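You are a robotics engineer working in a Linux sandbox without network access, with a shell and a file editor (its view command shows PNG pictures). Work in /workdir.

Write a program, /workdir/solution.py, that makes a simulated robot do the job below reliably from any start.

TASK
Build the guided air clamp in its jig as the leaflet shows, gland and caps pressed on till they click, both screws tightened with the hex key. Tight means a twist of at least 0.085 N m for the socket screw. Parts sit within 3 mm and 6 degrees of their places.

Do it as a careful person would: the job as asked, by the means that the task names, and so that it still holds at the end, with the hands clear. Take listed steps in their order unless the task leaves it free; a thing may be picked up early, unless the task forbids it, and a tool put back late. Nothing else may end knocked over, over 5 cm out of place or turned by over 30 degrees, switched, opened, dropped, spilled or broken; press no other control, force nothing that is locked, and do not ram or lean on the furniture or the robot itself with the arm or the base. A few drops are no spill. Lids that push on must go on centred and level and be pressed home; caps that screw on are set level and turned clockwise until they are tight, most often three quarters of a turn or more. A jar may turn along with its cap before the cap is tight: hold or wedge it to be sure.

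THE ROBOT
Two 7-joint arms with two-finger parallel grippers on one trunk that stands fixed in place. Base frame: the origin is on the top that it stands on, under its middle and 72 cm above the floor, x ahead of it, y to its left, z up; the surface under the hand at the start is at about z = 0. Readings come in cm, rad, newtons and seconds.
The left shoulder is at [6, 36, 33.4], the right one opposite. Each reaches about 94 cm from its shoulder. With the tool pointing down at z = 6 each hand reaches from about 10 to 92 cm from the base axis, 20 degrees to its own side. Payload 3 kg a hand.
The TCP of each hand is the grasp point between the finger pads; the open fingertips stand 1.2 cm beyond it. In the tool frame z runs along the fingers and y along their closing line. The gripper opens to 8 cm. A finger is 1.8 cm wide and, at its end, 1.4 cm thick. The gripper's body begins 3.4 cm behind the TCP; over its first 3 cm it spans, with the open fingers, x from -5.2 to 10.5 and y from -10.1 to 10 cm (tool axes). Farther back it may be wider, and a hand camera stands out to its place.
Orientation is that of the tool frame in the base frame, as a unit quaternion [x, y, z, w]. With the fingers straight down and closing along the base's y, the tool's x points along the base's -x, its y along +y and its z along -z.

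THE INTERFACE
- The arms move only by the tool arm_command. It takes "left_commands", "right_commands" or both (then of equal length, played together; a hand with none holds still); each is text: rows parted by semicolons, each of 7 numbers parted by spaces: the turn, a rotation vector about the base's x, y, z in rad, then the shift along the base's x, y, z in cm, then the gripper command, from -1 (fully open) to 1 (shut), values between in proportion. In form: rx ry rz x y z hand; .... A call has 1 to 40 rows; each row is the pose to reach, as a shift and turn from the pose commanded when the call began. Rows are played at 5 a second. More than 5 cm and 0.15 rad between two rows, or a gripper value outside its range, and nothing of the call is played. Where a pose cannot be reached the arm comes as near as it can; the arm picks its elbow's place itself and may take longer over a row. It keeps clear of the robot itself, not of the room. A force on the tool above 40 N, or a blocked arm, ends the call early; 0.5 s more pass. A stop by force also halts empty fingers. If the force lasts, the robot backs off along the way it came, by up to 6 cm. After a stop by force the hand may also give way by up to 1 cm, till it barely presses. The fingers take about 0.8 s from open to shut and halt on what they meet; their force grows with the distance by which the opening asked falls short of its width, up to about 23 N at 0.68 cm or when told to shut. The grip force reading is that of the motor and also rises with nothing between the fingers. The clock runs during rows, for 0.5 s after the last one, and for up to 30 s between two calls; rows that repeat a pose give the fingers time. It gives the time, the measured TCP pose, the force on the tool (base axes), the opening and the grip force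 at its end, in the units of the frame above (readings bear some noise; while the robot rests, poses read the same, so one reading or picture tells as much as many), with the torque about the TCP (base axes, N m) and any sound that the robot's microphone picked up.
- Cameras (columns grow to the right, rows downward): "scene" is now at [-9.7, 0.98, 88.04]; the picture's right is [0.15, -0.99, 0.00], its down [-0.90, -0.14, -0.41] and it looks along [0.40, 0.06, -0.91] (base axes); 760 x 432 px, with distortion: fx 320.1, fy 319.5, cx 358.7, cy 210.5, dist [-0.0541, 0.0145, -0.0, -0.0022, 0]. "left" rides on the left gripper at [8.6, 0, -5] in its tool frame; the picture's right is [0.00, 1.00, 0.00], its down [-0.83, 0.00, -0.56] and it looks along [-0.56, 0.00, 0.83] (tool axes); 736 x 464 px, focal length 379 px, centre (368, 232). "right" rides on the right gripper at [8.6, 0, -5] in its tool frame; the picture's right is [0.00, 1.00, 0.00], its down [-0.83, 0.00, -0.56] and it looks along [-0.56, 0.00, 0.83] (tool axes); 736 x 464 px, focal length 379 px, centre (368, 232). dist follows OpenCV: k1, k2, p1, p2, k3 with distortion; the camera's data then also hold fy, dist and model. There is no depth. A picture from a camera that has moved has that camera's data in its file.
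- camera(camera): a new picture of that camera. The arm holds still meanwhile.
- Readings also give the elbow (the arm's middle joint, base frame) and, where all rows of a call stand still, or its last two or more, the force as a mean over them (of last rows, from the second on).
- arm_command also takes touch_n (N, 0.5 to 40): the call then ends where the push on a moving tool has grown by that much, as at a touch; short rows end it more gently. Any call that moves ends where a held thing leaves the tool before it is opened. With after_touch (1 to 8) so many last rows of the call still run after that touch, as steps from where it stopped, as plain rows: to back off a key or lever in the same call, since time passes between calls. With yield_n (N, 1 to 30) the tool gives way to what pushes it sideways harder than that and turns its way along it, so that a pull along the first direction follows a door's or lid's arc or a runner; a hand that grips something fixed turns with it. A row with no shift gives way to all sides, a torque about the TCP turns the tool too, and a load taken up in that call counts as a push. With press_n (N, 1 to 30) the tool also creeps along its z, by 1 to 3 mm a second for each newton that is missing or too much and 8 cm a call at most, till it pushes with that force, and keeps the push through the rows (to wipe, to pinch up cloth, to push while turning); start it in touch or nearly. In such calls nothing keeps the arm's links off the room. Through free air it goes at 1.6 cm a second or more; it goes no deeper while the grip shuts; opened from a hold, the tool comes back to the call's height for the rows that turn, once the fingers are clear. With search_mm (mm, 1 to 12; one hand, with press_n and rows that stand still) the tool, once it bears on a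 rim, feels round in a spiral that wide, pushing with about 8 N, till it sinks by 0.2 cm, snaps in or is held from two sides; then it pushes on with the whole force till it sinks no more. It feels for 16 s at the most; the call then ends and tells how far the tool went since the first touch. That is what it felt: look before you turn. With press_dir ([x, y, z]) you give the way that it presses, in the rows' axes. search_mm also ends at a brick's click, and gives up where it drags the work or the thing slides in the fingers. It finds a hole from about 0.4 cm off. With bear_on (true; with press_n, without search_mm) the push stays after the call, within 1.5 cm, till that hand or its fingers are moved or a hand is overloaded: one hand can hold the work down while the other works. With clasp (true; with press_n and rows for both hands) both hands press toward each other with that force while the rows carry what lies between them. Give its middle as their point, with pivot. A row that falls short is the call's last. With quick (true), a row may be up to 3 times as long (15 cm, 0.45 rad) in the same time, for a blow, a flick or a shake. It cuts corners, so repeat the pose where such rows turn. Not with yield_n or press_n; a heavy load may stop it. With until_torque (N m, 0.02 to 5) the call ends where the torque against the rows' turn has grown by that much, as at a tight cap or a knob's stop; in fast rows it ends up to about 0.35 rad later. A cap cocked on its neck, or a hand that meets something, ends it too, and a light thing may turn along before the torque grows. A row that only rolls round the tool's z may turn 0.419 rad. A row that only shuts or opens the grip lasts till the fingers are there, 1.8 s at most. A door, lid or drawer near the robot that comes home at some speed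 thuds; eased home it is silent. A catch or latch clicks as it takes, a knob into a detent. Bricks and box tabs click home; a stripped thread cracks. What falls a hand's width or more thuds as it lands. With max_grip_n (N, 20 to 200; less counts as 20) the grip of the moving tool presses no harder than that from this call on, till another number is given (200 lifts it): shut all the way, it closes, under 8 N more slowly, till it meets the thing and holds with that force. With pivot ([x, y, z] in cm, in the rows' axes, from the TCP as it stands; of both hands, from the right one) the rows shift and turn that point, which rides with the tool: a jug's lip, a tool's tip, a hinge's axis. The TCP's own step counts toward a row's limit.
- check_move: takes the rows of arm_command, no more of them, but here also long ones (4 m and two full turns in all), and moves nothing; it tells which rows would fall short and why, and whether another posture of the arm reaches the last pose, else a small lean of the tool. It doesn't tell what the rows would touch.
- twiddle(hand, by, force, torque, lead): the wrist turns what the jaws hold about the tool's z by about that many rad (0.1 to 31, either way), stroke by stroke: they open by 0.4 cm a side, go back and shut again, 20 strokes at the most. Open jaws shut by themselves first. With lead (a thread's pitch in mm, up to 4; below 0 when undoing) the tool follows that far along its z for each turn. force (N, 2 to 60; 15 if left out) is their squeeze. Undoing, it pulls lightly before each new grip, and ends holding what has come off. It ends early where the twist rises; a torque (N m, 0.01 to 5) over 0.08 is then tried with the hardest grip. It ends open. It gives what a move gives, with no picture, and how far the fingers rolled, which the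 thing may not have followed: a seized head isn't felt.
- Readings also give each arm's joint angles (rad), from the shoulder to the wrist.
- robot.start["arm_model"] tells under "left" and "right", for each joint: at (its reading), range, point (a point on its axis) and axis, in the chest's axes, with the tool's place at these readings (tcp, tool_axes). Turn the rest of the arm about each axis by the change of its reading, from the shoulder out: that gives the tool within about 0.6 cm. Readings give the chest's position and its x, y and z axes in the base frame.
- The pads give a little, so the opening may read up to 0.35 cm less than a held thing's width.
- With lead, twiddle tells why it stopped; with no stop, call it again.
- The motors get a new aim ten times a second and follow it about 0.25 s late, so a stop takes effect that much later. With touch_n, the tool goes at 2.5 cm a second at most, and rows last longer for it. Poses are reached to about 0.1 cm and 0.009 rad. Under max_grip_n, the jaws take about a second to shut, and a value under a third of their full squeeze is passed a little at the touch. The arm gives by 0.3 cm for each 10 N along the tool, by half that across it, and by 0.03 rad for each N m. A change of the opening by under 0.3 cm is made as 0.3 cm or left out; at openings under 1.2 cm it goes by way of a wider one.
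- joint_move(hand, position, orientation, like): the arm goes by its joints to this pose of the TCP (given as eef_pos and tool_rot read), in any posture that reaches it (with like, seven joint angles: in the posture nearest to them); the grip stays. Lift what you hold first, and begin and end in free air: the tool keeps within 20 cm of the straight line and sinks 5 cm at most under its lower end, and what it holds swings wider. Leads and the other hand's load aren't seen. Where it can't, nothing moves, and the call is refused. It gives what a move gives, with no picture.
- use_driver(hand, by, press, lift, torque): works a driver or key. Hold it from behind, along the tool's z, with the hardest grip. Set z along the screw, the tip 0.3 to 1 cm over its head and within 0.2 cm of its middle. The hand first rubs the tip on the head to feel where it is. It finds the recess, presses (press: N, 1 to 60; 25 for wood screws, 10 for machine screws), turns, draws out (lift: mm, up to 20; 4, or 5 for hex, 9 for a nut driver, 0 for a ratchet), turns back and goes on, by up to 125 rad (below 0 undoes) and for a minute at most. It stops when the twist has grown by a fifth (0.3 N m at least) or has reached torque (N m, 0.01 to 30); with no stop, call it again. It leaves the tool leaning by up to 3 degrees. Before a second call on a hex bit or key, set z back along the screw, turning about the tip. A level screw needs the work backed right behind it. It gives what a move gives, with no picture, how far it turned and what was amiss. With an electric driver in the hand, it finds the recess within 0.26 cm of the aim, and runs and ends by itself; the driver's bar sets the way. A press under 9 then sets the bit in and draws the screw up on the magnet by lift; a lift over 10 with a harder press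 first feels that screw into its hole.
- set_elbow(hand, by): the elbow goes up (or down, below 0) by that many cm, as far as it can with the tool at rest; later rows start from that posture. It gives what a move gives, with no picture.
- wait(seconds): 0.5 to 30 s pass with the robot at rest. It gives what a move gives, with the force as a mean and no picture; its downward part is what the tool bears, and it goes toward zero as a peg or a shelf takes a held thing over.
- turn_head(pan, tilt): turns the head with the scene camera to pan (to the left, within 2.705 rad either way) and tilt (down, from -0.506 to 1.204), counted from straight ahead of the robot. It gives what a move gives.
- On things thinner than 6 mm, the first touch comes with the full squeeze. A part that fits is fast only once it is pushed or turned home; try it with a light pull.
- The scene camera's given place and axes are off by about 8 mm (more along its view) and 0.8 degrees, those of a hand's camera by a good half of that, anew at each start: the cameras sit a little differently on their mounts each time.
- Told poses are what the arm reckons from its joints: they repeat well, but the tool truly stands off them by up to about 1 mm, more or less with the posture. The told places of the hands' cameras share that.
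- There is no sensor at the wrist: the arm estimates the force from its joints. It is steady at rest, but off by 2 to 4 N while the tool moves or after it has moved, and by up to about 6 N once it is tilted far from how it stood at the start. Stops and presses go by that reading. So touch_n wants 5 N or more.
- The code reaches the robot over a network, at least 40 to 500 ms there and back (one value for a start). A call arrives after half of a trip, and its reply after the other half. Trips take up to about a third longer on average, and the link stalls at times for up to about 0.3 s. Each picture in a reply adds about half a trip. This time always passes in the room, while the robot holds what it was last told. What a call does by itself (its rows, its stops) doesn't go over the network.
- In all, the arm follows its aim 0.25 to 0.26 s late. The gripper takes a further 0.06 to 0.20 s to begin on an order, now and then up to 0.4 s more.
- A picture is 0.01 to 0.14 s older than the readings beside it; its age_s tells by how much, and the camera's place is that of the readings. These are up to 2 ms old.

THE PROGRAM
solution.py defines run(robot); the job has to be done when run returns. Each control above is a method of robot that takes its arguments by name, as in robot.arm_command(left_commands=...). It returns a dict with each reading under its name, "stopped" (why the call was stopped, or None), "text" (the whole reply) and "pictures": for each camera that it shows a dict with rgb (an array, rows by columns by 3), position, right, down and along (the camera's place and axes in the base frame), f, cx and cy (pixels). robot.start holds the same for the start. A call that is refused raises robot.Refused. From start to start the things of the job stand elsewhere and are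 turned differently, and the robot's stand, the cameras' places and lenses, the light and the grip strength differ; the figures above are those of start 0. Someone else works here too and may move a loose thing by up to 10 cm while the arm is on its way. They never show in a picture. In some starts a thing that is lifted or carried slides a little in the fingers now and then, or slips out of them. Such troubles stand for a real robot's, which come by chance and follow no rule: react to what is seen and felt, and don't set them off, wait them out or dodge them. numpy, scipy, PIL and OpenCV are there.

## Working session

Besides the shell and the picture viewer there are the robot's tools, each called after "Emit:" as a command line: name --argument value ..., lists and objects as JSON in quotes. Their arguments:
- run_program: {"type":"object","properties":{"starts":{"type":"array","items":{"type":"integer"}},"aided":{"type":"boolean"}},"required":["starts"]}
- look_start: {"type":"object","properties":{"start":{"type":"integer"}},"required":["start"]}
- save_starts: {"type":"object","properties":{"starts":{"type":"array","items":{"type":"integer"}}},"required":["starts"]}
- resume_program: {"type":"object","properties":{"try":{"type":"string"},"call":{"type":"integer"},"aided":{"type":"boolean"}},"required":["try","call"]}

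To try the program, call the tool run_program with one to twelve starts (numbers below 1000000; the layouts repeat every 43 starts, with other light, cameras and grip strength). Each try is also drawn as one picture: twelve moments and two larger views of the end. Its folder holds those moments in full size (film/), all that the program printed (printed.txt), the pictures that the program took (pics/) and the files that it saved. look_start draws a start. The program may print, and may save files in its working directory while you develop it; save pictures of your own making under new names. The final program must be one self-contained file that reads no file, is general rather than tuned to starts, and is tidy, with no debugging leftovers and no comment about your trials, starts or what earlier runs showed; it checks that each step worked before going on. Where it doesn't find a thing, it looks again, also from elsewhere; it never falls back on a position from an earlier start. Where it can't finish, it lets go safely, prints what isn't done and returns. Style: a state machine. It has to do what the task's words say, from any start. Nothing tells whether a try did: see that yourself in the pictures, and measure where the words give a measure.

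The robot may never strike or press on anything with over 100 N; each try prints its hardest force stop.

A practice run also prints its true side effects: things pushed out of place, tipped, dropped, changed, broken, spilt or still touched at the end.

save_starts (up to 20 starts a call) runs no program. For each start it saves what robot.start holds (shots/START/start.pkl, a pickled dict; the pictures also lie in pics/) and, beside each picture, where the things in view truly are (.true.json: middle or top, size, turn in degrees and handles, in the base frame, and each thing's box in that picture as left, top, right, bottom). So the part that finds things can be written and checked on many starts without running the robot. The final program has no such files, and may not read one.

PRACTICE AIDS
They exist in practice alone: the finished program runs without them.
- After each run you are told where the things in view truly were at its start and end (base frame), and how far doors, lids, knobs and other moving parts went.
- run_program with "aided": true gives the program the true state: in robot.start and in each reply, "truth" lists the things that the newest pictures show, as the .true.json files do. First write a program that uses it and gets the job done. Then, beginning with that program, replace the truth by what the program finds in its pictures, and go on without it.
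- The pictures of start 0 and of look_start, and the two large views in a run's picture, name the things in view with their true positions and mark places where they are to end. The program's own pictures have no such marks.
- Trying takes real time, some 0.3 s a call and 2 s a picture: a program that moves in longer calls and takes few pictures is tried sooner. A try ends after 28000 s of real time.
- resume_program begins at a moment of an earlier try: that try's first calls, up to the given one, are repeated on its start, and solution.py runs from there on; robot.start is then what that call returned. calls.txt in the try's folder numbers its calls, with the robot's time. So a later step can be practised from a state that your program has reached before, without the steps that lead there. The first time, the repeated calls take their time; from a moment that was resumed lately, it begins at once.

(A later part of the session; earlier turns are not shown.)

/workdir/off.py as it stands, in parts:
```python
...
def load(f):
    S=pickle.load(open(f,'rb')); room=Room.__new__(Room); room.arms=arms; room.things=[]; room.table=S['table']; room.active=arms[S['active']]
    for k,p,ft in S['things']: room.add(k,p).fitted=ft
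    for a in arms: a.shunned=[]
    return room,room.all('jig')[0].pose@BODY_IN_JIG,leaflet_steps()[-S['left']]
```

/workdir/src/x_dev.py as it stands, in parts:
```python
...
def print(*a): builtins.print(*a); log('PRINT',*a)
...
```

```bash
cd /workdir && cat src/x_dev.py summ.py vw.py lt.py off.py ed.py mk.py; cat src/f_room.py
```

```text
import pickle, os, time, builtins, traceback, base64, sys
np.set_printoptions(precision=2,suppress=True,linewidth=200)
LOG=open('log.txt','w')
def log(*a): builtins.print(*a,file=LOG,flush=True)
def print(*a): builtins.print(*a); log('PRINT',*a)
NAMES={'cylinder body':'body','piston':'piston','bumper ring':'ring','rod gland':'gland','guide bush':'bush','guide rod':'rod','push plate':'plate','lock cap':'cap','seal plate':'seal','port block':'block','socket screw':'screw','tee handle hex key':'key','leaflet':'leaflet'}
D={'calls':0,'clock':0,'n':0,'job':None,'truth':[],'view':None}
class Spy:
    def __init__(s,r): s.r=r; s.start=r.start; s.Refused=r.Refused
    def __getattr__(s,k):
        f=getattr(s.r,k)
        def g(**o):
            try: r=f(**o)
            except s.Refused as e:
                log('      REFUSED',k,str(e)[:150],np.round(o.get('position',0),1)); raise
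            D['calls']+=1
            if k=='joint_move':
                h=o['hand']; d=np.abs(np.subtract(r[h+'_joint angles'],o['like'])).max()
                if r['stopped'] or d>.4: log('      SWING',h,'to',np.round(o['position'],1),'at',r[h+'_eef_pos'],'like',np.round(o['like'],2),'got',np.round(r[h+'_joint angles'],2),r['stopped'])
            D['clock']=r.get('clock',D['clock']); D['reply']=r
            if k=='camera': D['truth']=r.get('truth',[])
            if k=='check_move' and 'short' in r['text']: log('      CHECK',r['text'][:170])
            return r
        return g
_play=Arm.play
def play(a,poses,**o):
    try: return _play(a,poses,**o)
    finally:
        r=D['reply']; e=a.pose[:3,3]-poses[-1][:3,3]
        if a.stopped or r.get('heard') or 'press_n' in o or np.linalg.norm(e)>.3 or abs(a.opening-getattr(a,'lw',8))>.12 and a.width==0:
            log(f'      [{len(poses)} {" ".join(f"{k[:6]}={v}" for k,v in o.items() if k!="press_dir")}] z={a.pose[2,3]:.2f} err',e,'f',r[a.side+'_force'],'w',a.opening,a.stopped[:60],r.get('heard',''),('T %s'%r[a.side+'_ft_torque'][2]) if 'until_torque' in o else '')
        a.lw=a.opening
Arm.play=play
_look=Arm.look
def look(a):
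    v=_look(a); D['n']+=1; v.n=D['n']; D['view']=v
    job=D['job']
    pickle.dump({'jpg':cv2.imencode('.png',v.rgb[:,:,::-1].astype(np.uint8))[1],'told':v.told,'mount':a.mount,'w':v.opening,'side':a.side,'truth':D['truth'],'f':v.focal,'c':v.centre,
       'things':[(t.kind,t.pose,t.fitted) for t in job.room.things if t is not a.held],'held':a.held and (a.held.kind,a.in_hand),'table':job.room.table},open(f'v{v.n:03d}.pkl','wb'))
    return v
Arm.look=look
_align=align
def align(scene,spread,reaches=(4,3,2,1.5,1.5)):
    r=_align(scene,spread,reaches); who=sys._getframe(1).f_code.co_name; up=sys._getframe(2).f_code.co_name
    if who in('inspect','measure_work','calibrate','seen_in_seat') or up in('sight',):
        items=scene(r[0]); v=items[-1][0]
        log(f'      {who if who!="fit_edges" else up} v{v.n}',r[0][:3],np.degrees(r[0][3:6]).round(1),f'{r[1]:.2f}/{r[2]}')
        if len(items)==1:
            k=next((k for k,s in SHAPES.items() if s is items[0][1]),'body'); pickle.dump((k,items[0][2],r[1],v.screens),open(f'v{v.n:03d}.fit','ab'))
    return r
def against_truth(t):
    c=[u for u in D['truth'] if NAMES.get(u['name'])==t.kind]
    if not c: return ''
    u=min(c,key=lambda u:np.linalg.norm(u['centre']-t.middle)); return f"TRUE {u['centre']} tilt {u['tilt']} yaw {u['yaw']}"
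_seek=Room.seek
def seek(room,kind,near,*a,**o):
    t=_seek(room,kind,near,*a,**o)
    log('   SEEK',kind,near,'->',t and (t.middle,'tilt',round(np.degrees(np.arccos(t.pose[2,2].clip(-1,1)))),against_truth(t)),f'v{D["n"]}')
    return t
Room.seek=seek
def save(job):
    r=job.room
    pickle.dump({'mounts':[a.mount for a in r.arms],'things':[(t.kind,t.pose,t.fitted) for t in r.things],'table':r.table,'left':len(job.steps),'lost':job.lost,'active':r.arms.index(r.active)},open(f's{D["calls"]:04d}.pkl','wb'))
def watch(name):
    f=getattr(Job,name)
    def g(job):
        if name=='choose': save(job)
        if name not in('lift','carry','release','approach','plan_move'): log(f'{name} call {D["calls"]} t={D["clock"]:.0f}',job.steps[0].kind if name=='choose' and job.steps else '')
        n=f(job)
        if name=='plan_move' and n and n.__name__=='approach':
            p=job.plan; log('   PLAN',p.thing.kind,p.arm.side,'seat' if p.seated else f'aside {p.place.part[:3,3]}',f'c{p.cost:.1f}'+'!'*int(p.pick.cramped)+'?'*int(p.place.cramped)+' tilt',round(np.degrees(np.arcsin(p.pick.tool[2,0]))),'from',p.thing.middle,'grip',p.grip.tool[:3,3],'w',p.grip.width)
        if name=='stroke': log(f'      depth {job.depths[-1]:.2f}')
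        if name=='survey': log('   STOCK lost',job.lost)
        return n
    g.__name__=name; setattr(Job,name,g)
for name in [k for k,v in vars(Job).items() if callable(v) and v.__code__.co_argcount==1 and k not in('draw_out',)]: watch(name)
_lower=Job.lower
def lower(job,part,*a):
    r=_lower(job,part,*a); log(f'      height {job.arm.load[2,3]-part[2,3]:.2f}'); return r
Job.lower=lower
_seen=Job.seen_in_seat
def seen(job,view,thing):
    r=_seen(job,view,thing); log('      SEAT',thing.kind,r if r is None else round(r,2),view and f'v{view.n}'); return r
Job.seen_in_seat=seen
_roll=Job.roll
def roll(job,angle,*a,**o):
    r=_roll(job,angle,*a,**o); log(f'      roll {angle:.2f} T {job.arm.twist}'); return r
Job.roll=roll
STATE=None
def run(robot):
    job=D['job']=Job(Spy(robot)); first=job.survey
    if STATE:
        r=job.room; r.things[:]=[]; r.table=STATE['table']; job.steps=job.steps[-STATE['left']:]; job.lost=STATE['lost']; r.active=r.arms[STATE['active']]; first=job.choose
        for a,m in zip(r.arms,STATE['mounts']): a.mount=m; a.width=min(8,a.opening)
        for k,p,f in STATE['things']: r.add(k,p).fitted=f
    try: job.run(first)
    except Exception: print(traceback.format_exc())
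    log('END',D['clock'])
import sys,glob,re
for pat in sys.argv[1:]:
  for d in sorted(glob.glob(f'/workdir/runs/{pat}*')):
    try: L=[re.sub(r' +',' ',l.strip()) for l in open(d+'/log.txt')]
    except FileNotFoundError: continue
    out=[]; cur=''; call=''; dep=[]; best={}
    def flush():
        for (w,v),(s,t) in best.items():
            nums=[float(x) for x in re.findall(r'-?\d+\.\d*',t)[:6]]
            big=w=='inspect' and (max(map(abs,nums[:3]))>.25 or abs(nums[4])>3.5) or w=='measure_work' and max(map(abs,nums[:3]))>.3
            if s<{'sight':.55,'inspect':.55,'measure_work':.55,'calibrate':.8}.get(w,0) or big: out.append(f'{cur} {w} {v} {t}')
        best.clear()
    for l in L:
        m=re.match(r'(sight|inspect|measure_work|calibrate) (v\d+) (.*) (\d\.\d\d)/(\d+)$',l)
        if m:
            k=(m[1],m[2]); s=float(m[4])-(.13 if k in best and m[1]=='inspect' else 0)
            if k not in best or s>best[k][0]: best[k]=(s,f'{m[3]} {m[4]}/{m[5]}'+(' alt' if k in best else ''))
            continue
        flush()
        m=re.match(r'choose call (\d+) t=(\d+) ?(\w*)',l)
        if m: cur=f'c{m[1]} {m[3]}:'; continue
        if l.startswith('depth'): dep.append(l[6:]); continue
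        if l.startswith(('roll -0.03',)): dep.append('T'+l.split()[-1]); continue
        if dep and not l.startswith(('[','roll','stroke')): out.append(f'{cur} depths '+' '.join(dep)); dep=[]
        if l.startswith('PRINT The clamp is built'): out.append('DONE'); continue
        if l.startswith(('PRINT','SEEK','END','Traceback','File','press_with','put_back','give_up')) or 'Error' in l or l.startswith('STOCK') and '[]' not in l: out.append(f'{cur} {l[:170]}')
        elif l.startswith(('REFUSED','CHECK')): out.append(f'{cur} {l[:90]}')
        elif l.startswith('PLAN') and 'aside' in l: out.append(f'{cur} {l[:90]}')
        elif l.startswith('height') and abs(float(l[7:]))>(.62 if 'gland' in cur or 'cap' in cur else .3): out.append(f'{cur} {l}')
        elif l.startswith('SEAT') and ('None' in l or abs(float(l.split()[2]))>.25): out.append(f'{cur} {l}')
        elif 'search' in l[:40] and l.startswith('['): out.append(f'{cur} search '+re.search(r'err \[.*?\]',l)[0])
        elif l.startswith('[') and 'stopped' in l and 'touch_' not in l and 'until_' not in l and 'left the' not in l: out.append(f'{cur} {l[:150]}')
    print('==',d.split('/')[-1]); last=None
    for o in out:
        h,_,r=o.partition(': ')
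        print('  ',(h+': '+r) if h!=last or not r else '    '+r); last=h
# python vw.py RUN ids [crop|auto] [scale] [lab]
import sys
exec(open('meas.py').read())
PAL=np.array([(0,0,0),(70,90,110),(255,255,255),(150,220,220),(255,60,0),(0,200,0),(0,0,255),(0,140,255),(200,0,200),(0,255,255)],np.uint8)
def getv(run,i):
    f=sorted(glob.glob(f'runs/{run}*/v{int(i):03d}.pkl'),key=len)[0]; d=pickle.load(open(f,'rb')); T=d['told']
    pic=dict(rgb=cv2.imdecode(d['jpg'],1)[:,:,::-1],f=d['f'],cx=d['c'][0]+.5,cy=d['c'][1]+.5,position=T[:3,3],right=T[:3,0],down=T[:3,1],along=T[:3,2])
    v=View(pic,d['mount'],d['w'],d['side']); v.d=d; v.fits=[]; v.n=int(i)
    v.things=[]
    for k,p,ft in d['things']: t=Thing(k,p); t.fitted=ft; v.things.append(t)
    try:
        h=open(f[:-3]+'fit','rb')
        while 1: v.fits.append(pickle.load(h))
    except (EOFError,FileNotFoundError): pass
    return v
def show(v,items,crop=(0,0,736,464),sc=.6,lab=False):
    base=PAL[unexplained(v,v.things,v.d['table']) if lab==2 else colours(v)] if lab else np.ascontiguousarray(v.rgb[:,:,::-1]).astype(np.uint8)
    im=cv2.resize(base[crop[1]:crop[3],crop[0]:crop[2]],None,fx=sc,fy=sc,interpolation=cv2.INTER_AREA if sc<1 else cv2.INTER_CUBIC)
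    for (k,pose,scr),col in zip(items,[(255,0,255),(0,255,0),(255,255,0)]*5):
        v.screens=scr; px,n,shown=trace(v,SHAPES[k],pose)
        for p in px[shown]: cv2.circle(im,tuple(np.round((p-crop[:2]+.5)*sc-.5).astype(int)),1 if sc>1 else 0,col,-1)
    return im
if __name__=='__main__':
    run=sys.argv[1]; crop=eval(sys.argv[3]) if len(sys.argv)>3 else (0,0,736,464); sc=float(sys.argv[4]) if len(sys.argv)>4 else .6
    ims=[];L=[]
    for i in sys.argv[2].split(','):
        lab={'l':1,'u':2}.get(i[-1],0); v=getv(run,i.strip('lu')); best={}
        for k,p,s,scr in v.fits:
            if k not in best or s>best[k][0]: best[k]=(s,(k,p,scr))
        ims.append(show(v,[b[1] for b in best.values()],crop,sc,lab)); L.append(i)
    mont(ims,min(len(ims),max(1,int(1500//ims[0].shape[1]))),'v/a.png',L)
import sys,glob,pickle,numpy as np
name=sys.argv[2]
for d in glob.glob(f'runs/{sys.argv[1]}') or sorted(glob.glob(f'runs/{sys.argv[1]}*')):
    last=None; out=[]
    for f in sorted(glob.glob(d+'/v*.pkl')):
        v=pickle.load(open(f,'rb'))
        c=[(tuple(t['centre']),t['yaw'],t['tilt']) for t in v['truth'] if name in t['name']]
        if c and c!=last: out.append(f'{f[-8:-4]} '+' '.join(f'{a} {b:.0f} t{t}' for a,b,t in c)); last=c
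    print(d[5:],*out,sep='\n    ' if len(out)>1 else ' ')
    if name=='leaflet':
        P=[p for k,p,_ in v['things'] if k=='leaflet']
        if P: print('     model',P[0][:2,3].round(1),np.degrees(np.arctan2(P[0][1,0],P[0][0,0])).round())
exec(open('plantest.py').read().split("if __name__")[0])
def load(f):
    S=pickle.load(open(f,'rb')); room=Room.__new__(Room); room.arms=arms; room.things=[]; room.table=S['table']; room.active=arms[S['active']]
    for k,p,ft in S['things']: room.add(k,p).fitted=ft
    for a in arms: a.shunned=[]
    return room,room.all('jig')[0].pose@BODY_IN_JIG,leaflet_steps()[-S['left']]
def sub(p,old,new,cnt=1):
    s=open(p).read(); assert s.count(old)>=1,(p,old[:60]); open(p,'w').write(s.replace(old,new) if cnt==0 else s.replace(old,new,cnt))
def block(p,start,end,new):
    s=open(p).read(); i=s.index(start); j=s.index(end,i) if end else len(s); open(p,'w').write(s[:i]+new+s[j:])
K='src/k_job.py'; G='src/g_plan.py'; R='src/j_room.py'; F='src/i_find.py'; A='src/h_arm.py'; X='src/x_dev.py'
import sys,pickle,base64
PARTS=('a_geom','b_shape','c_view','d_parts','e_kin','f_room','g_plan','h_arm','i_find','j_room','k_job')
src=''.join(open(f'/workdir/src/{f}.py').read() for f in PARTS)
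args=sys.argv[1:]
if 'final' not in args:
    src+=open('/workdir/src/x_dev.py').read()
    for a in args:
        if a.endswith('.pkl'): src+='\nSTATE=pickle.loads(base64.b64decode(%r))\n'%base64.b64encode(open(a,'rb').read()).decode()
        elif a.endswith('.py'): src+=open(a).read()
open('/workdir/solution.py','w').write(src); compile(src,'s','exec')


# --------------------------------------------------------- room and grasps

class Thing:
    def __init__(self, kind, pose):
        self.kind, self.pose, self.shape = kind, pose, SHAPES[kind]
        self.fitted = False

    @property
    def middle(self):
        return apply(self.pose, UP * self.shape.height / 2)

    @property
    def standing(self):
        return self.pose[2, 2] > 0.97

    def distance(self, points):
        """Distance of points from the thing; the space under an upright thing counts as part of it."""
        local = apply(inverse(self.pose), points)
        result = np.full(len(points), np.inf)
        for is_round, centre, half in self.shape.solids:
            gaps = np.abs(local - centre) - half
            if self.standing:
                gaps[:, 2] = local[:, 2] - centre[2] - half[2]
            if is_round:
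                gaps = np.c_[np.hypot(*(local - centre)[:, :2].T) - half[0], gaps[:, 2]]
            result = np.minimum(result, np.linalg.norm(np.maximum(gaps, 0), axis=1) + np.minimum(gaps.max(1), 0))
        return result


def resting(kind, roll):
    """The pose of a part that lies on the table, rolled by so many degrees."""
    rotation = turn([np.radians(roll), 0, 0])
    return frame(-UP * (np.vstack(SHAPES[kind].corners) @ rotation[2]).min(), rotation)


def floor_at(point, things):
    """Height of what lies under a point."""
    tops = [0.0]
    for thing in things:
        x, y, _ = apply(inverse(thing.pose), point)
        tops += [thing.pose[2, 3] + centre[2] + half[2] for _, centre, half in thing.shape.solids
                 if thing.standing and abs(x - centre[0]) < half[0] and abs(y - centre[1]) < half[1]]
    return max(tops)


def clearance(balls, things, reach=1.0):
    """Least gap, up to reach, between each set of balls (n, m, 4) and the things."""
    flat = balls.reshape(-1, 4)
    gaps = np.full(len(flat), float(reach))
    low, high = flat[:, :3] - flat[:, 3:] - reach, flat[:, :3] + flat[:, 3:] + reach
    for thing in things:
        corners = apply(thing.pose, np.vstack(thing.shape.corners))
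        (left, front, _), (right, back, top) = corners.min(0), corners.max(0)
        near = np.flatnonzero(low[:, 2] < top)
        near = near[(low[near, 0] < right) & (high[near, 0] > left) & (low[near, 1] < back) & (high[near, 1] > front)]
        if len(near):
            gaps[near] = np.minimum(gaps[near], thing.distance(flat[near, :3]) - flat[near, 3])
    return gaps.reshape(balls.shape[:2]).min(1, initial=reach)


def cover(solids, spacing, radius):
    """Balls (x, y, z, radius) on the surfaces of the solids' boxes."""
    points = []
    for _, centre, half in solids:
        grid = np.stack(np.meshgrid(*[np.linspace(-1, 1, int(np.ceil(2 * size / spacing)) + 1) for size in half]), -1)
        points.append(centre + half * grid[np.abs(grid).max(-1) == 1])
    points = np.vstack(points)
    return np.c_[points, np.full(len(points), radius)]


def carried(poses, balls):
    """Balls that ride with each of the poses."""
    centres = balls[:, :3] @ poses[:, :3, :3].transpose(0, 2, 1) + poses[:, None, :3, 3]
    return np.concatenate([centres, np.broadcast_to(balls[:, 3:], centres.shape[:2] + (1,))], 2)


HAND = np.vstack([cover([box(0, 0, 4, 20.4, -8, -3.4), box(-4, 0, 2.4, 3.2, -7.9, -4.5)], 1.2, 0.45),
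                  carried(CAMERA[None], cover([box(0, 0, 2.6, 2.6, -2.9, -0.3)], 0.9, 0.25))[0],
                  [(0, y, -9.5, 3.2) for y in np.linspace(-8, 8, 7)],
                  np.linspace((3, 0, -8.7, 0.85), (8, 0, -7.15, 0.85), 7)])
SIGHT = np.linspace((1.2, 0, 0, 0.3), (*CAMERA[:3, 3], 0.3), 8)  # the line from the grasp to the camera


def link_balls(chain, joints):
    """Balls round the wrist and the forearm in each posture."""
    tools, points, axes = chain.forward(joints)
    wrist = carried(tools, np.array([(0, 0, -15, 6), (0, -4, -13, 5), (0, 0, -21, 7)]))
    elbow, bend, across = points[:, 3], points[:, 5], axes[:, 5]
    centres = [bend, bend + 6 * across, bend - 6 * across] + [bend + (elbow - bend) * k for k in (0.25, 0.5, 0.75)]
    radii = np.broadcast_to(np.array([7.5, 7, 7, 10.5, 10, 9])[:, None], (len(tools), 6, 1))
    return np.concatenate([wrist, np.concatenate([np.stack(centres, 1), radii], 2)], 1)
```

```bash
cd /workdir && cat src/c_view.py src/b_shape.py src/a_geom.py | grep -v '^$'; python summ.py 042_start9; grep -n "SWING\|REFUSED" runs/042_start9/log.txt | head -20
```

```text
# ---------------------------------------------------------------- pictures
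class View:
    """A hand camera's picture with the poses of camera and tool."""
    def __init__(self, picture, mount, opening, side=None):
        self.rgb = np.asarray(picture["rgb"], np.float32)
        self.smooth = cv2.GaussianBlur(self.rgb, (0, 0), 0.8)
        self.size = np.array(self.rgb.shape[1::-1])
        self.focal = picture["f"]
        self.centre = np.array([picture["cx"], picture["cy"]]) - 0.5
        axes = turn(turn_vector(np.array([picture[key] for key in ("right", "down", "along")], float).T))
        self.told = frame(picture["position"], axes)
        self.pose = self.told @ mount
        self.tool = self.told @ inverse(CAMERA)
        self.opening, self.side = opening, side
        self.screens = []
        self.labels = None
    def project(self, points, pose=None):
        local = apply(inverse(self.pose if pose is None else pose), points)
        return local[..., :2] / np.maximum(local[..., 2:], 0.5) * self.focal + self.centre
    def on_level(self, pixels, z):
        """Where the rays of the pixels meet a height."""
        flat = (np.asarray(pixels, float) - self.centre) / self.focal
        rays = np.concatenate([flat, np.ones_like(flat[..., :1])], -1) @ self.pose[:3, :3].T
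        return self.pose[:3, 3] + rays * (z - self.pose[2, 3]) / np.minimum(rays[..., 2:], -0.02)
    def inside(self, pixels, border=3):
        return ((pixels > border) & (pixels < self.size - 1 - border)).all(-1)
    def covered(self, points):
        """Which points lie behind the fingers or behind other known things."""
        fingers = [(False, centre, half + 0.06) for _, centre, half in finger_solids(self.opening)]
        result = np.zeros(len(points), bool)
        for solids, pose in [(fingers, self.tool)] + self.screens:
            back = inverse(pose)
            result |= hidden(apply(back, points), apply(back, self.pose[:3, 3]), solids)
        return result
    def redness(self, points):
        """The median logarithm of red over green where the points show."""
        colour = cv2.remap(self.smooth, self.project(points)[None].astype(np.float32), None, cv2.INTER_LINEAR)[0]
        return np.median(np.log((colour[:, 0] + 3) / (colour[:, 1] + 3)))
    def contrast(self, pixels, normals, offsets):
        """Relative colour step across each normal, at each offset along it."""
        spots = pixels[:, None] + normals[:, None] * offsets[:, None]
        before, after = (cv2.remap(self.smooth, (spots + normals[:, None] * side).astype(np.float32), None,
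                                   cv2.INTER_LINEAR, borderMode=cv2.BORDER_REPLICATE) for side in (-0.8, 0.8))
        level = (before + after).mean((1, 2))[:, None] / 2
        return np.linalg.norm(after - before, axis=2) / (level + 30)
def trace(view, shape, pose, camera=None, visibility=True):
    """Pixels of a shape's edges; with visibility also their normals and which of them show."""
    camera = view.pose if camera is None else camera
    eye = apply(inverse(pose), camera[:3, 3])
    points, tangents = shape.outline(eye)
    world = apply(pose, points)
    pixels = view.project(world, camera)
    if not visibility:
        return pixels
    along = view.project(apply(pose, points + 0.01 * tangents), camera) - pixels
    shown = view.inside(pixels) & ~hidden(points, eye, shape.solids) & ~view.covered(world)
    shown &= np.linalg.norm(along, axis=1) > 0.03
    return pixels, unit(along[:, ::-1] * (1, -1)), shown
def edge_offsets(view, pixels, normals, reach):
    """Offset to the best edge near each pixel, and how distinct that edge is (0 to 1)."""
    offsets = np.arange(-reach - 1, reach + 1.01, 0.5)
    steps = view.contrast(pixels, normals, offsets)
    middle = steps[:, 1:-1]
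    peaks = (middle >= steps[:, :-2]) & (middle > steps[:, 2:])
    merit = peaks * np.sqrt(middle) * np.exp(-0.7 * (offsets[1:-1] / reach) ** 2)
    rows, best = np.arange(len(pixels)), merit.argmax(1) + 1
    low, top, high = steps[rows, best - 1], steps[rows, best], steps[rows, best + 1]
    fine = np.clip(0.25 * (high - low) / np.maximum(2 * top - low - high, 1e-6), -0.3, 0.3)
    return offsets[best] + fine, np.clip((top - 0.04) / 0.12, 0, 1) * peaks[rows, best - 1]
def align(scene, spread, reaches=(4, 3, 2, 1.5, 1.5)):
    """Fits parameters so that edges fall on the pictures' edges.
    scene(parameters) lists (view, shape, pose, camera pose); spread is each parameter's
    expected size. Returns the parameters, the share of edge points found and their number."""
    spread = np.asarray(spread, float)
    values = np.zeros(len(spread))
    share, count = 0.0, 0
    for reach in reaches:
        items = scene(values)
        nudged = [scene(values + step) for step in np.diag(spread * 1e-3)]
        slopes, offsets, weights = [], [], []
        for index, item in enumerate(items):
            pixels, normals, shown = trace(*item)
            if not shown.any():
                continue
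            offset, weight = edge_offsets(item[0], pixels[shown], normals[shown], reach)
            moves = np.array([trace(*other[index], visibility=False) - pixels for other in nudged])
            slopes.append((moves * normals).sum(2).T[shown] * 1e3)
            offsets.append(offset)
            weights.append(weight)
        if not slopes:
            return values, 0.0, 0
        slopes, offsets, weights = np.vstack(slopes), np.concatenate(offsets), np.concatenate(weights)
        step, rest = np.zeros(len(spread)), offsets
        for scale in (reach, reach / 2, reach / 3):
            trust = weights / (1 + (rest / scale) ** 2) ** 2 / 2
            step = np.linalg.solve(slopes.T @ (slopes * trust[:, None]) + np.eye(len(spread)),
                                   slopes.T @ (trust * offsets) - values / spread)
            rest = offsets - slopes @ step
        values = values + step * spread
        share, count = float(np.mean((weights > 0.2) & (np.abs(rest) < 1.3))), len(rest)
    return values, share, count
def nudge(pose, change, about=(0, 0, 0)):
    """The pose after a shift and a turn (six numbers, base axes) about one of its points."""
    point = apply(pose, about)
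    rotation = turn(change[3:6])
    return frame(point + change[:3] - rotation @ point, rotation) @ pose
# ------------------------------------------------------------------ shapes
def box(x, y, length, width, foot, top):
    """A solid is (is round, centre, half sizes)."""
    return False, np.array([x, y, (foot + top) / 2]), np.array([length, width, top - foot]) / 2
def disc(x, y, diameter, foot, top):
    return (True,) + box(x, y, diameter, diameter, foot, top)[1:]
def circle(x, y, diameter, z):
    """An edge is (points, tangents)."""
    angles = np.linspace(0, 2 * np.pi, 32, endpoint=False)
    spokes = np.c_[np.cos(angles), np.sin(angles), 0 * angles]
    return spokes * diameter / 2 + (x, y, z), np.cross(UP, spokes)
def line(start, end):
    start, end = np.array(start, float), np.array(end, float)
    count = int(np.clip(round(np.linalg.norm(end - start) * 3.1), 3, 16))
    points = start + (np.arange(count)[:, None] + 0.5) / count * (end - start)
    return points, np.tile(unit(end - start), (count, 1))
def rectangle(x, y, length, width, z):
    corners = [(x + i * length / 2, y + j * width / 2, z) for i, j in ((1, 1), (-1, 1), (-1, -1), (1, -1))]
    return [line(corners[i - 1], corners[i]) for i in range(4)]
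def solid_edges(solid):
    is_round, (x, y, z), (a, b, c) = solid
    if is_round:
        return [circle(x, y, 2 * a, z + c), circle(x, y, 2 * a, z - c)]
    posts = [line((x + i * a, y + j * b, z - c), (x + i * a, y + j * b, z + c)) for i in (-1, 1) for j in (-1, 1)]
    return rectangle(x, y, 2 * a, 2 * b, z + c) + rectangle(x, y, 2 * a, 2 * b, z - c) + posts
def solid_corners(solid):
    is_round, centre, half = solid
    if is_round:
        return np.vstack([points[::2] for points, _ in solid_edges(solid)])
    return centre + half * np.array([(i, j, k) for i in (-1, 1) for j in (-1, 1) for k in (-1, 1)])
def hidden(points, eye, solids):
    """Which points one of the solids hides from the eye."""
    rays = eye - points
    rays = np.where(np.abs(rays) < 1e-6, 1e-6, rays)
    result = np.zeros(len(points), bool)
    for is_round, centre, half in solids:
        start, half = points - centre, half - 0.02
        first, second = (-half - start) / rays, (half - start) / rays
        enter, leave = np.minimum(first, second).max(1), np.maximum(first, second).min(1)
        if is_round:
            square = (rays[:, :2] ** 2).sum(1)
            middle = -(start[:, :2] * rays[:, :2]).sum(1) / square
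            spread = middle ** 2 - ((start[:, :2] ** 2).sum(1) - half[0] ** 2) / square
            root = np.sign(spread) * np.sqrt(np.abs(spread))
            enter, leave = np.maximum(enter, middle - root), np.minimum(leave, middle + root)
        result |= np.maximum(enter, 0) < np.minimum(leave, 1)
    return result
def rounded_flanks(solid, radius, eye):
    """The outline, seen from the eye, of a box with rounded edges that just holds the solid."""
    _, centre, half = solid
    core, edges = half - radius / 2 ** 0.5, []
    for along in np.eye(3):
        for signs in itertools.product((-1, 1), repeat=2):
            corner = np.insert(signs, along.argmax(), 0)
            normal = unit(np.cross(along, eye - centre - corner * core))
            normal *= np.sign(normal @ corner) * (normal * corner * (normal @ corner) >= 0).all()
            edges.append(line(*(centre + corner * core + radius * normal + end * along * core for end in (-1, 1))))
    return edges
class Shape:
    """Boxes and upright cylinders, with the edges that a picture shows of them.
    Plain solids show no edges. Hulls, where given, are what shows of a thing whose solids hold a safety margin.
    With a rounding, the first solid's edges are rounded to that radius."""
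    def __init__(self, solids, marks=(), plain=(), hulls=None, rounding=0.0):
        self.sharp, self.marks, self.plain, self.rounding = list(solids[bool(rounding):]), list(marks), list(plain), rounding
        self.solids = list(solids) + self.plain
        self.edges = [edge for solid in self.sharp for edge in solid_edges(solid)] + self.marks
        self.corners = [solid_corners(solid) for solid in self.solids]
        self.hulls = hulls or self.corners
        self.height = max(centre[2] + half[2] for _, centre, half in self.solids)
        self.radius = max(np.hypot(*corners[:, :2].T).max() for corners in self.corners)
    def joined(self, other, shift):
        """One shape of this one and another that stands square to it."""
        sharp, plain = ([(is_round, centre + shift, half) for is_round, centre, half in solids]
                        for solids in (other.sharp, other.plain))
        marks = [(points + shift, tangents) for points, tangents in other.marks]
        return Shape(self.sharp + sharp, self.marks + marks, self.plain + plain)
    def outline(self, eye):
        """Points and tangents of all edges, with the round flanks as seen from the eye."""
        edges = self.edges + (rounded_flanks(self.solids[0], self.rounding, eye) if self.rounding else [])
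        for _, centre, half in (solid for solid in self.sharp if solid[0]):
            away = eye[:2] - centre[:2]
            spread = np.arccos(min(1, half[0] / max(np.linalg.norm(away), 1e-6)))
            for angle in np.arctan2(away[1], away[0]) + np.array([-spread, spread]):
                middle = centre + half[0] * np.array([np.cos(angle), np.sin(angle), 0])
                edges.append(line(middle - UP * half[2], middle + UP * half[2]))
        return np.vstack([edge[0] for edge in edges]), np.vstack([edge[1] for edge in edges])
def finger_solids(opening):
    solids = []
    for sign in (-1, 1):
        inner = sign * opening / 2
        solids += [box(0, inner + sign * 0.68, 1.85, 1.4, -0.7, 1.2),
                   box(0, inner + sign * 1.25, 2.1, 1.4, -1.6, -0.6),
                   box(0, inner + sign * 1.7, 2.2, 1.5, -3.4, -1.6)]
    return solids
import itertools
import cv2
import numpy as np
from scipy.spatial.transform import Rotation
UP = np.array([0.0, 0.0, 1.0])
SIDES = ("left", "right")
# ---------------------------------------------------------------- geometry
def turn(vector):
    """Rotation matrix of a rotation vector."""
    return Rotation.from_rotvec(vector).as_matrix()
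def turn_vector(matrix):
    return Rotation.from_matrix(matrix).as_rotvec()
def frame(position=(0, 0, 0), rotation=None):
    """Homogeneous 4 x 4 pose."""
    pose = np.eye(4)
    pose[:3, 3] = position
    if rotation is not None:
        pose[:3, :3] = rotation
    return pose
def upright(x, y, z=0.0, yaw=0.0):
    return frame((x, y, z), turn(UP * yaw))
def inverse(pose):
    return frame(-pose[:3, :3].T @ pose[:3, 3], pose[:3, :3].T)
def apply(pose, points):
    return np.asarray(points, float) @ pose[:3, :3].T + pose[:3, 3]
def shifted(pose, shift):
    return frame(pose[:3, 3] + shift, pose[:3, :3])
def raised(pose, height):
    return shifted(pose, UP * height)
def yaw_of(pose):
    return np.arctan2(pose[1, 0], pose[0, 0])
def wrap(angle, period=2 * np.pi):
    return (angle + period / 2) % period - period / 2
def unit(vectors):
    return vectors / np.maximum(np.linalg.norm(vectors, axis=-1, keepdims=True), 1e-9)
def tool_axes(yaw, tilt):
    """Tool pointing down with a level closing line; a positive tilt lifts the camera's side."""
    return turn(UP * yaw) @ turn([0, tilt, 0]) @ np.diag([-1.0, 1.0, -1.0])
== 042_start9
    REFUSED joint_move it found no way there; nothing moved [ 7.1 -7.5 16.5]: 
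    REFUSED joint_move it found no way there; nothing moved [ 7.1 -7.5 26.5]: 
    REFUSED joint_move it found no way there; nothing moved [ 7.1 -7.5 36.5]: 
    REFUSED joint_move it found no way there; nothing moved [-17.6 0.7 16.5]: 
    REFUSED joint_move it found no way there; nothing moved [-17.6 0.7 26.5]: 
    REFUSED joint_move it found no way there; nothing moved [-17.6 0.7 36.5]: 
    PRINT Trouble: the left arm was stopped on its way.
   c73 body: PRINT Trouble: the left arm was stopped on its way.
   c74 body: PRINT Trouble: the left arm was stopped on its way.
   c75 body: PRINT Trouble: the left arm was stopped on its way.
   c76 body: PRINT Trouble: the left arm was stopped on its way.
   c77 body: REFUSED joint_move it found no way there; nothing moved [35. 37. 22.3]
       height 1.17
       search err [ 0.03 0.14 -1.2 ]
   c104 piston: REFUSED joint_move it found no way there; nothing moved [22.2 33.1 25.9]
       REFUSED joint_move it found no way there; nothing moved [22.2 33.1 25.9]
       REFUSED joint_move it found no way there; nothing moved [22.2 33.1 25.9]
       REFUSED joint_move it found no way there; nothing moved [22.2 33.1 25.9]
   c216 rod: give_up call 216 t=402
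       PRINT Not done: fit the rod, fit the rod, fit the plate, fit the cap, fit the cap, fit the cap, fit the seal, fit the block, fit the screw, fit the screw, tighten a screw
       END 403.7
4:      REFUSED joint_move it found no way there; nothing moved [ 7.1 -7.5 16.5]
5:      REFUSED joint_move it found no way there; nothing moved [ 7.1 -7.5 26.5]
6:      REFUSED joint_move it found no way there; nothing moved [ 7.1 -7.5 36.5]
7:      REFUSED joint_move it found no way there; nothing moved [-17.6   0.7  16.5]
8:      REFUSED joint_move it found no way there; nothing moved [-17.6   0.7  26.5]
9:      REFUSED joint_move it found no way there; nothing moved [-17.6   0.7  36.5]
10:      SWING left to [29.8  5.8 26. ] at [20.85, 16.27, 23.59] like [ 1.06 -0.33 -0.    2.62 -0.46  1.01 -1.02] got [ 1.88  0.26 -0.1   2.76 -0.96  1.97  0.43] stopped (left hand): the arm was blocked; the commanded pose is now the measured one
16:      SWING left to [35.2 37.  22.3] at [20.78, 16.46, 23.7] like [ 0.51  0.12 -0.07  2.48 -0.64  1.77  0.29] got [ 1.88  0.26 -0.1   2.76 -0.95  1.98  0.44] stopped (left hand): the arm was blocked (arm near the robot's body); the commanded pose is now the measured one
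22:      SWING left to [35.  37.  22.3] at [20.78, 16.45, 23.7] like [ 0.5   0.12 -0.07  2.48 -0.63  1.78  0.29] got [ 1.88  0.26 -0.1   2.76 -0.95  1.98  0.44] stopped (left hand): the arm was blocked (arm near the robot's body); the commanded pose is now the measured one
28:      SWING left to [35.  37.  22.3] at [20.78, 16.46, 23.69] like [ 0.5   0.12 -0.07  2.48 -0.63  1.78  0.29] got [ 1.87  0.26 -0.1   2.76 -0.95  1.98  0.44] stopped (left hand): the arm was blocked (arm near the robot's body); the commanded pose is now the measured one
34:      SWING left to [35.  37.  22.3] at [20.83, 16.48, 23.68] like [ 0.5   0.12 -0.07  2.48 -0.63  1.78  0.29] got [ 1.87  0.26 -0.1   2.76 -0.95  1.98  0.44] stopped (left hand): the arm was blocked (arm near the robot's body); the commanded pose is now the measured one
40:      REFUSED joint_move it found no way there; nothing moved [35.  37.  22.3]
41:      SWING right to [ 62.7 -26.9  37.5] at [62.76, -26.88, 37.44] like [ 0.13  0.    0.    1.97  0.1   1.08 -0.55] got [-0.44  0.01  0.57  1.97  0.09  1.09 -0.55] None
58:      REFUSED joint_move it found no way there; nothing moved [22.2 33.1 25.9]
59:      REFUSED joint_move it found no way there; nothing moved [22.2 33.1 25.9]
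60:      REFUSED joint_move it found no way there; nothing moved [22.2 33.1 25.9]
61:      REFUSED joint_move it found no way there; nothing moved [22.2 33.1 25.9]
```

```bash
cd /workdir && head -45 runs/042_start9/log.txt | cut -c1-220; cat runs/042_start9/printed.txt | tail -30 | cut -c1-250; sed -n 1,200p runs/042_start9/calls.txt | sed -n 45,80p | cut -c1-200
```

```text
survey call 0 t=0 
      calibrate v14 [-0.27 -0.25 -0.97] [-0.3  0.1  0.6] 0.99/2107
      calibrate v20 [0.23 0.39 0.01] [-0.  -0.1  0.1] 0.99/2040
      REFUSED joint_move it found no way there; nothing moved [ 7.1 -7.5 16.5]
      REFUSED joint_move it found no way there; nothing moved [ 7.1 -7.5 26.5]
      REFUSED joint_move it found no way there; nothing moved [ 7.1 -7.5 36.5]
      REFUSED joint_move it found no way there; nothing moved [-17.6   0.7  16.5]
      REFUSED joint_move it found no way there; nothing moved [-17.6   0.7  26.5]
      REFUSED joint_move it found no way there; nothing moved [-17.6   0.7  36.5]
      SWING left to [29.8  5.8 26. ] at [20.85, 16.27, 23.59] like [ 1.06 -0.33 -0.    2.62 -0.46  1.01 -1.02] got [ 1.88  0.26 -0.1   2.76 -0.96  1.97  0.43] stopped (left hand): the arm was blocked; the commanded pose 
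PRINT Trouble: the left arm was stopped on its way.
back_off call 73 t=158 
search call 73 t=158 
choose call 73 t=158 body
   PLAN body right seat c0.7 tilt -10 from [17.83 21.72  2.98] grip [-0.    1.3   5.04] w 4
      SWING left to [35.2 37.  22.3] at [20.78, 16.46, 23.7] like [ 0.51  0.12 -0.07  2.48 -0.64  1.77  0.29] got [ 1.88  0.26 -0.1   2.76 -0.95  1.98  0.44] stopped (left hand): the arm was blocked (arm near the robot's
PRINT Trouble: the left arm was stopped on its way.
back_off call 74 t=160 
search call 74 t=160 
choose call 74 t=160 body
   PLAN body right seat c0.7 tilt -10 from [17.83 21.72  2.98] grip [-0.    1.3   5.04] w 4
      SWING left to [35.  37.  22.3] at [20.78, 16.45, 23.7] like [ 0.5   0.12 -0.07  2.48 -0.63  1.78  0.29] got [ 1.88  0.26 -0.1   2.76 -0.95  1.98  0.44] stopped (left hand): the arm was blocked (arm near the robot's
PRINT Trouble: the left arm was stopped on its way.
back_off call 75 t=161 
search call 75 t=161 
choose call 75 t=161 body
   PLAN body right seat c0.7 tilt -10 from [17.83 21.72  2.98] grip [-0.    1.3   5.04] w 4
      SWING left to [35.  37.  22.3] at [20.78, 16.46, 23.69] like [ 0.5   0.12 -0.07  2.48 -0.63  1.78  0.29] got [ 1.87  0.26 -0.1   2.76 -0.95  1.98  0.44] stopped (left hand): the arm was blocked (arm near the robot'
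PRINT Trouble: the left arm was stopped on its way.
back_off call 76 t=162 
search call 76 t=162 
choose call 76 t=162 body
   PLAN body right seat c0.7 tilt -10 from [17.83 21.72  2.98] grip [-0.    1.3   5.04] w 4
      SWING left to [35.  37.  22.3] at [20.83, 16.48, 23.68] like [ 0.5   0.12 -0.07  2.48 -0.63  1.78  0.29] got [ 1.87  0.26 -0.1   2.76 -0.95  1.98  0.44] stopped (left hand): the arm was blocked (arm near the robot'
PRINT Trouble: the left arm was stopped on its way.
back_off call 77 t=164 
search call 77 t=164 
choose call 77 t=164 body
   PLAN body right seat c0.7 tilt -10 from [17.83 21.72  2.98] grip [-0.    1.3   5.04] w 4
      REFUSED joint_move it found no way there; nothing moved [35.  37.  22.3]
      SWING right to [ 62.7 -26.9  37.5] at [62.76, -26.88, 37.44] like [ 0.13  0.    0.    1.97  0.1   1.08 -0.55] got [-0.44  0.01  0.57  1.97  0.09  1.09 -0.55] None
grasp call 87 t=185 
      sight v28 [ 0.02  0.07 -0.03] [ 0.  0. -0.] 0.80/372
      [3 ] z=5.05 err [-0.02  0.    0.01] f [2.7, -1.0, 0.7] w 3.98   
insert call 95 t=198 
Trouble: the left arm was stopped on its way.
Trouble: the left arm was stopped on its way.
Trouble: the left arm was stopped on its way.
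Trouble: the left arm was stopped on its way.
Trouble: the left arm was stopped on its way.
Not done: fit the rod, fit the rod, fit the plate, fit the cap, fit the cap, fit the cap, fit the seal, fit the block, fit the screw, fit the screw, tighten a screw, tighten a screw, put the key back.
45 82.2 s joint_move
46 82.3 s camera
47 85.0 s joint_move
48 85.2 s camera
49 86.6 s joint_move
50 86.7 s camera
51 90.2 s joint_move
52 90.5 s camera
53 121.6 s joint_move
54 121.7 s camera
55 123.7 s arm_command
56 125.9 s arm_command
57 133.5 s joint_move
58 135.7 s joint_move
59 137.2 s joint_move
60 137.3 s camera
61 139.3 s arm_command
62 141.5 s arm_command
63 143.8 s joint_move
64 149.8 s joint_move
65 151.2 s joint_move
66 151.3 s camera
67 153.0 s joint_move
68 153.1 s camera
69 154.3 s joint_move
70 154.5 s camera
71 155.7 s joint_move
72 155.9 s camera
73 158.5 s joint_move
74 159.8 s joint_move
75 161.0 s joint_move
76 162.2 s joint_move
77 163.5 s joint_move
78 165.6 s arm_command
79 168.7 s joint_move
80 171.7 s joint_move
```

```bash
cd /workdir && ls runs/042_start9 | grep -v "^v\|^s0" ; ls runs/042_start9/film | head -20; cat src/e_kin.py | grep -v '^$'; python - <<'E'
import pickle,glob,numpy as np
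np.set_printoptions(precision=1,suppress=True)
for i in range(20,29):
    d=pickle.load(open(f'runs/042_start9/v{i:03d}.pkl','rb')); print(i,d['side'],d['told'][:3,3],d['told'][:3,2].round(2))
d=pickle.load(open('runs/042_start9/v027.pkl','rb'))
for k,p,f in d['things']: print(k,p[:3,3])
E
```

```text
calls.txt
film
film.png
log.txt
pics
printed.txt
solution.py
00_0s.png
01_21s.png
02_44s.png
03_68s.png
04_87s.png
05_142s.png
06_169s.png
07_198s.png
08_235s.png
09_292s.png
10_347s.png
11_404s.png
# -------------------------------------------------------------- kinematics
class Chain:
    """Forward and inverse kinematics of one arm, for many postures at once."""
    def __init__(self, model, chest):
        self.zero = np.array(model["at"], float)
        self.low, self.high = np.array(model["range"], float).T
        self.low[3] = 0.5  # short of the stretched elbow
        self.points = apply(chest, model["point"])
        self.axes = unit(np.array(model["axis"], float) @ chest[:3, :3].T)
        self.tool = chest @ frame(model["tcp"], np.array(model["tool_axes"], float).T)
        self.base = self.points[0]
        self.mirror = np.sign(self.axes[0, 2])
    def forward(self, joints):
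        """Tool poses (n, 4, 4), points on the joints (n, 7, 3) and their axes (n, 7, 3)."""
        joints = np.atleast_2d(joints)
        pose = np.tile(np.eye(4), (len(joints), 1, 1))
        points, axes = [], []
        for point, axis, angle in zip(self.points, self.axes, (joints - self.zero).T):
            points.append(pose[:, :3, :3] @ point + pose[:, :3, 3])
            axes.append(pose[:, :3, :3] @ axis)
            step = np.tile(np.eye(4), (len(joints), 1, 1))
            step[:, :3, :3] = turn(angle[:, None] * axis)
            step[:, :3, 3] = point - step[:, :3, :3] @ point
            pose = pose @ step
        return pose @ self.tool, np.stack(points, 1), np.stack(axes, 1)
    def seed(self, poses):
        """Elbow-up postures that point toward the poses."""
        wrist = poses[:, :3, 3] - 20.7 * poses[:, :3, 2] - self.base
        bearing = np.arctan2(wrist[:, 1], wrist[:, 0])
        joints = np.tile([0.0, 0.2, 0.0, 2.3, 0.0, 0.9, 0.0], (len(poses), 1))
        joints[:, 0] = self.mirror * bearing
        yaw = np.arctan2(-poses[:, 0, 1], poses[:, 1, 1])
        middle = (self.low[6] + self.high[6]) / 2
        joints[:, 6] = middle + wrap(self.mirror * (bearing - yaw) - middle)
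        return np.clip(joints, self.low + 0.1, self.high - 0.1)
    def solve(self, poses, start=None, rounds=45):
        """Postures for the poses and their margin to the joints' ends (negative: not reached)."""
        poses = np.asarray(poses)
        joints = self.seed(poses) if start is None else np.array(np.broadcast_to(start, (len(poses), 7)))
        for left in range(rounds, -1, -1):
            tool, points, axes = self.forward(joints)
            error = np.c_[(poses[:, :3, 3] - tool[:, :3, 3]) / 30,
                          turn_vector(poses[:, :3, :3] @ tool[:, :3, :3].transpose(0, 2, 1))]
            if left == 0:
                break
            jacobian = np.concatenate([np.cross(axes, tool[:, None, :3, 3] - points) / 30, axes], 2)
            forward = jacobian.transpose(0, 2, 1)
            back = jacobian @ np.linalg.inv(forward @ jacobian + 2e-3 * np.eye(6))
            wish = np.maximum(self.low + 0.35 - joints, 0) - np.maximum(joints - self.high + 0.35, 0)
            wish[:, 2] -= 0.25 * joints[:, 2]
            wish *= 0.6 * (left > 5)
            step = wish + (back @ (error - (forward @ wish[..., None])[..., 0])[..., None])[..., 0]
            step /= np.maximum(1, np.abs(step).max(1, keepdims=True) / 0.35)
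            joints = np.clip(joints + step, self.low, self.high)
        margin = np.minimum(joints - self.low, self.high - joints).min(1)
        return joints, np.where(np.linalg.norm(error, axis=1) < 0.004, margin, -1.0)
20 left [45.5  1.1 24.7] [-0.5  0.1 -0.9]
21 left [-18.8  -4.2  25.9] [ 0.1 -0.1 -1. ]
22 left [ 5.1 -5.5 26. ] [-0.1  0.1 -1. ]
23 left [-14.8   0.8  26. ] [ 0.2 -0.  -1. ]
24 left [-16.1  12.1  26. ] [ 0.1  0.  -1. ]
25 left [-14.2  14.9  26. ] [ 0.1  0.  -1. ]
26 left [-12.9  22.1  26. ] [ 0.1 -0.  -1. ]
27 right [23.5 14.1 26.5] [-0.3  0.6 -0.7]
28 right [23.5 14.1 11.8] [-0.3  0.6 -0.7]
mast [0. 0. 0.]
arm base [ 6. 36.  0.]
arm base [  6. -36.   0.]
leaflet [64.4 10.4 -0. ]
jig [34.   9.9 -0.1]
rod rack [44.  32.4  0. ]
bush rack [45.1 17.9 -0. ]
screw rack [44.  -3.1 -0. ]
key holder [ 44.  -17.1   0. ]
body [17.8 21.7 -0. ]
block [15.6  1.  -0. ]
plate [ 31.  -33.5  -0. ]
seal [49.4 -1.   0. ]
gland [35.9 48.6 -0. ]
piston [22.2 33.1 -0. ]
ring [32.4 23.   0. ]
cap [ 27.8 -18.5   0. ]
cap [ 27.1 -13.6  -0. ]
bush [43.1 44.5 -0. ]
screw [ 43.  -24.7   0. ]
key [ 44.  -17.1   0.4]
cap [26.9 19.2  0. ]
bush [53.7 41.7 -0. ]
```

```bash
cd /workdir && ls shots | wc -l; ls shots/9 shots/9/pics; cat plantest.py | head -40; cat planall.py
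```

```text
43
shots/9:
pics
start.pkl

shots/9/pics:
000_left.json
000_left.png
000_left.true.json
000_right.json
000_right.png
000_right.true.json
000_scene.json
000_scene.png
000_scene.true.json
exec(open('meas.py').read())
cal=pickle.load(open('cal10.pkl','rb'))
NAMES={'cylinder body':'body','piston':'piston','bumper ring':'ring','rod gland':'gland','guide bush':'bush','guide rod':'rod','push plate':'plate','lock cap':'cap','seal plate':'seal','port block':'block','socket screw':'screw','tee handle hex key':'key','leaflet':'leaflet'}
class R: start=pickle.load(open('shots/0/start.pkl','rb'))
arms=[Arm(R,s) for s in SIDES]
SEATS=[('body',0,0,0),('piston',0,1.3,.8),('ring',0,1.3,6.1),('gland',0,1.3,5.1),('bush',3,1.3,4.4),('bush',-3,1.3,4.4),('rod',3,1.3,.8),('rod',-3,1.3,.8),('plate',0,1.3,9),('cap',0,1.3,10.2),('cap',3,1.3,10.2),('cap',-3,1.3,10.2),('seal',0,-2,2.1),('block',0,-2,2.8),('screw',3,-2,3.3),('screw',-3,-2,3.3)]
def truth2(s):
    T={(t['name'],tuple(t['centre'])):t for t in truth(s)}
    for f in glob.glob(f'runs/010_start{s}/snap*.pkl'):
        for t in pickle.load(open(f,'rb'))['truth']:
            if not any(k[0]==t['name'] and np.linalg.norm(np.subtract(k[1],t['centre']))<1 for k in T): T[(t['name'],tuple(t['centre']))]=t
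    return list(T.values())
def world(s):
    J=jig_of(s); x,y=J[:2,3]
    T=[Thing(NAMES[t['name']],upright(*t['centre'][:2],t['foot_top_z'][0],np.radians(t['yaw']))) for t in truth2(s) if t['name'] in NAMES and abs(t['centre'][1])<80]
    T+=[Thing('jig',J),Thing('mast',np.eye(4)),Thing('arm base',upright(6,36)),Thing('arm base',upright(6,-36))]
    T+=[Thing(k,upright(x+a,y+b,0,-np.pi/2)) for k,a,b in (('rod rack',10,22.5),('bush rack',11.2,8),('screw rack',10,-13),('key holder',10,-27))]
    return T,J@upright(0,-.3,.8)
def desc(st):
    t=st.tool; return f"yaw {np.degrees(np.arctan2(-t[0,1],t[1,1])):4.0f} c {st.cost:.2f}"
if __name__=='__main__':
  T,B=world(0)
  T+=[Thing('screw',upright(33.3,12.7)),Thing('screw',upright(36.6,8.2))]
  for kind,*p in SEATS:
    t0=time.time()
    th=next(t for t in T if t.kind==kind and not t.fitted); others=[t for t in T if t is not th]
    goal=B@upright(*p); G=grips_on(th)
    pk=stances(arms,th,th.pose,G,others); pl=stances(arms,th,goal,G,others)
    b=best_pair(pk,pl)
    print(kind,len(G),len(pk),len(pl),round(time.time()-t0,1),end=' ')
    if b: print(b[1].arm.side,round(b[0],2),'tilt',round(np.degrees(np.arcsin(b[1].tool[2,0]))),b[1].grip.tool[:3,3],desc(b[1]),'|',desc(b[2]))
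    else: print()
    th.pose=goal if kind!='ring' else raised(goal,-4); th.fitted=True
import sys
exec(open('plantest.py').read().split("if __name__")[0])
TAB=np.array([(-9,-64,0),(74,-64,0),(74,64,0),(-9,64,0.)])
def full(s):
    T,B=world(s); x,y=B[:2,3]
    if not any(t.kind=='leaflet' for t in T): T.append(Thing('leaflet',upright(x+32,y-5,0,-np.pi/2)))
    if not any(t.kind=='key' for t in T): T.append(Thing('key',upright(x+10.3,y-27,.4,-np.pi/2)))
    return T,B
class Fake:
    others=Room.others
    def __init__(s,T): s.arms,s.things,s.table=arms,T,TAB
if __name__=='__main__':
 for s in map(int,sys.argv[1:]):
  T,B=full(s); P=Planner(Fake(T)); out=[]; t0=time.time()
  for kind,*p in SEATS:
    for k in range(4):
      W=[t for t in T if t.kind==kind and not t.fitted]
      if not W: out.append(kind+'?'); break
      pl=P.toward(W,B@upright(*p))
      if pl is None: out.append(kind+' NONE'); T.remove(W[0]); break
      th=pl.thing
      if pl.seated:
        if pl.cost>5: out.append(f'{kind} c{pl.cost:.1f}')
        th.pose=pl.place.part if kind!='ring' else raised(pl.place.part,-4); th.fitted=True; break
      out.append(f'{kind}:{th.kind}>({pl.place.part[0,3]:.0f},{pl.place.part[1,3]:.0f})c{pl.cost:.1f}t{np.degrees(np.arcsin(pl.pick.tool[2,0])):.0f}'); th.pose=pl.place.part
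  print(s,round(time.time()-t0),*out,flush=True)
```

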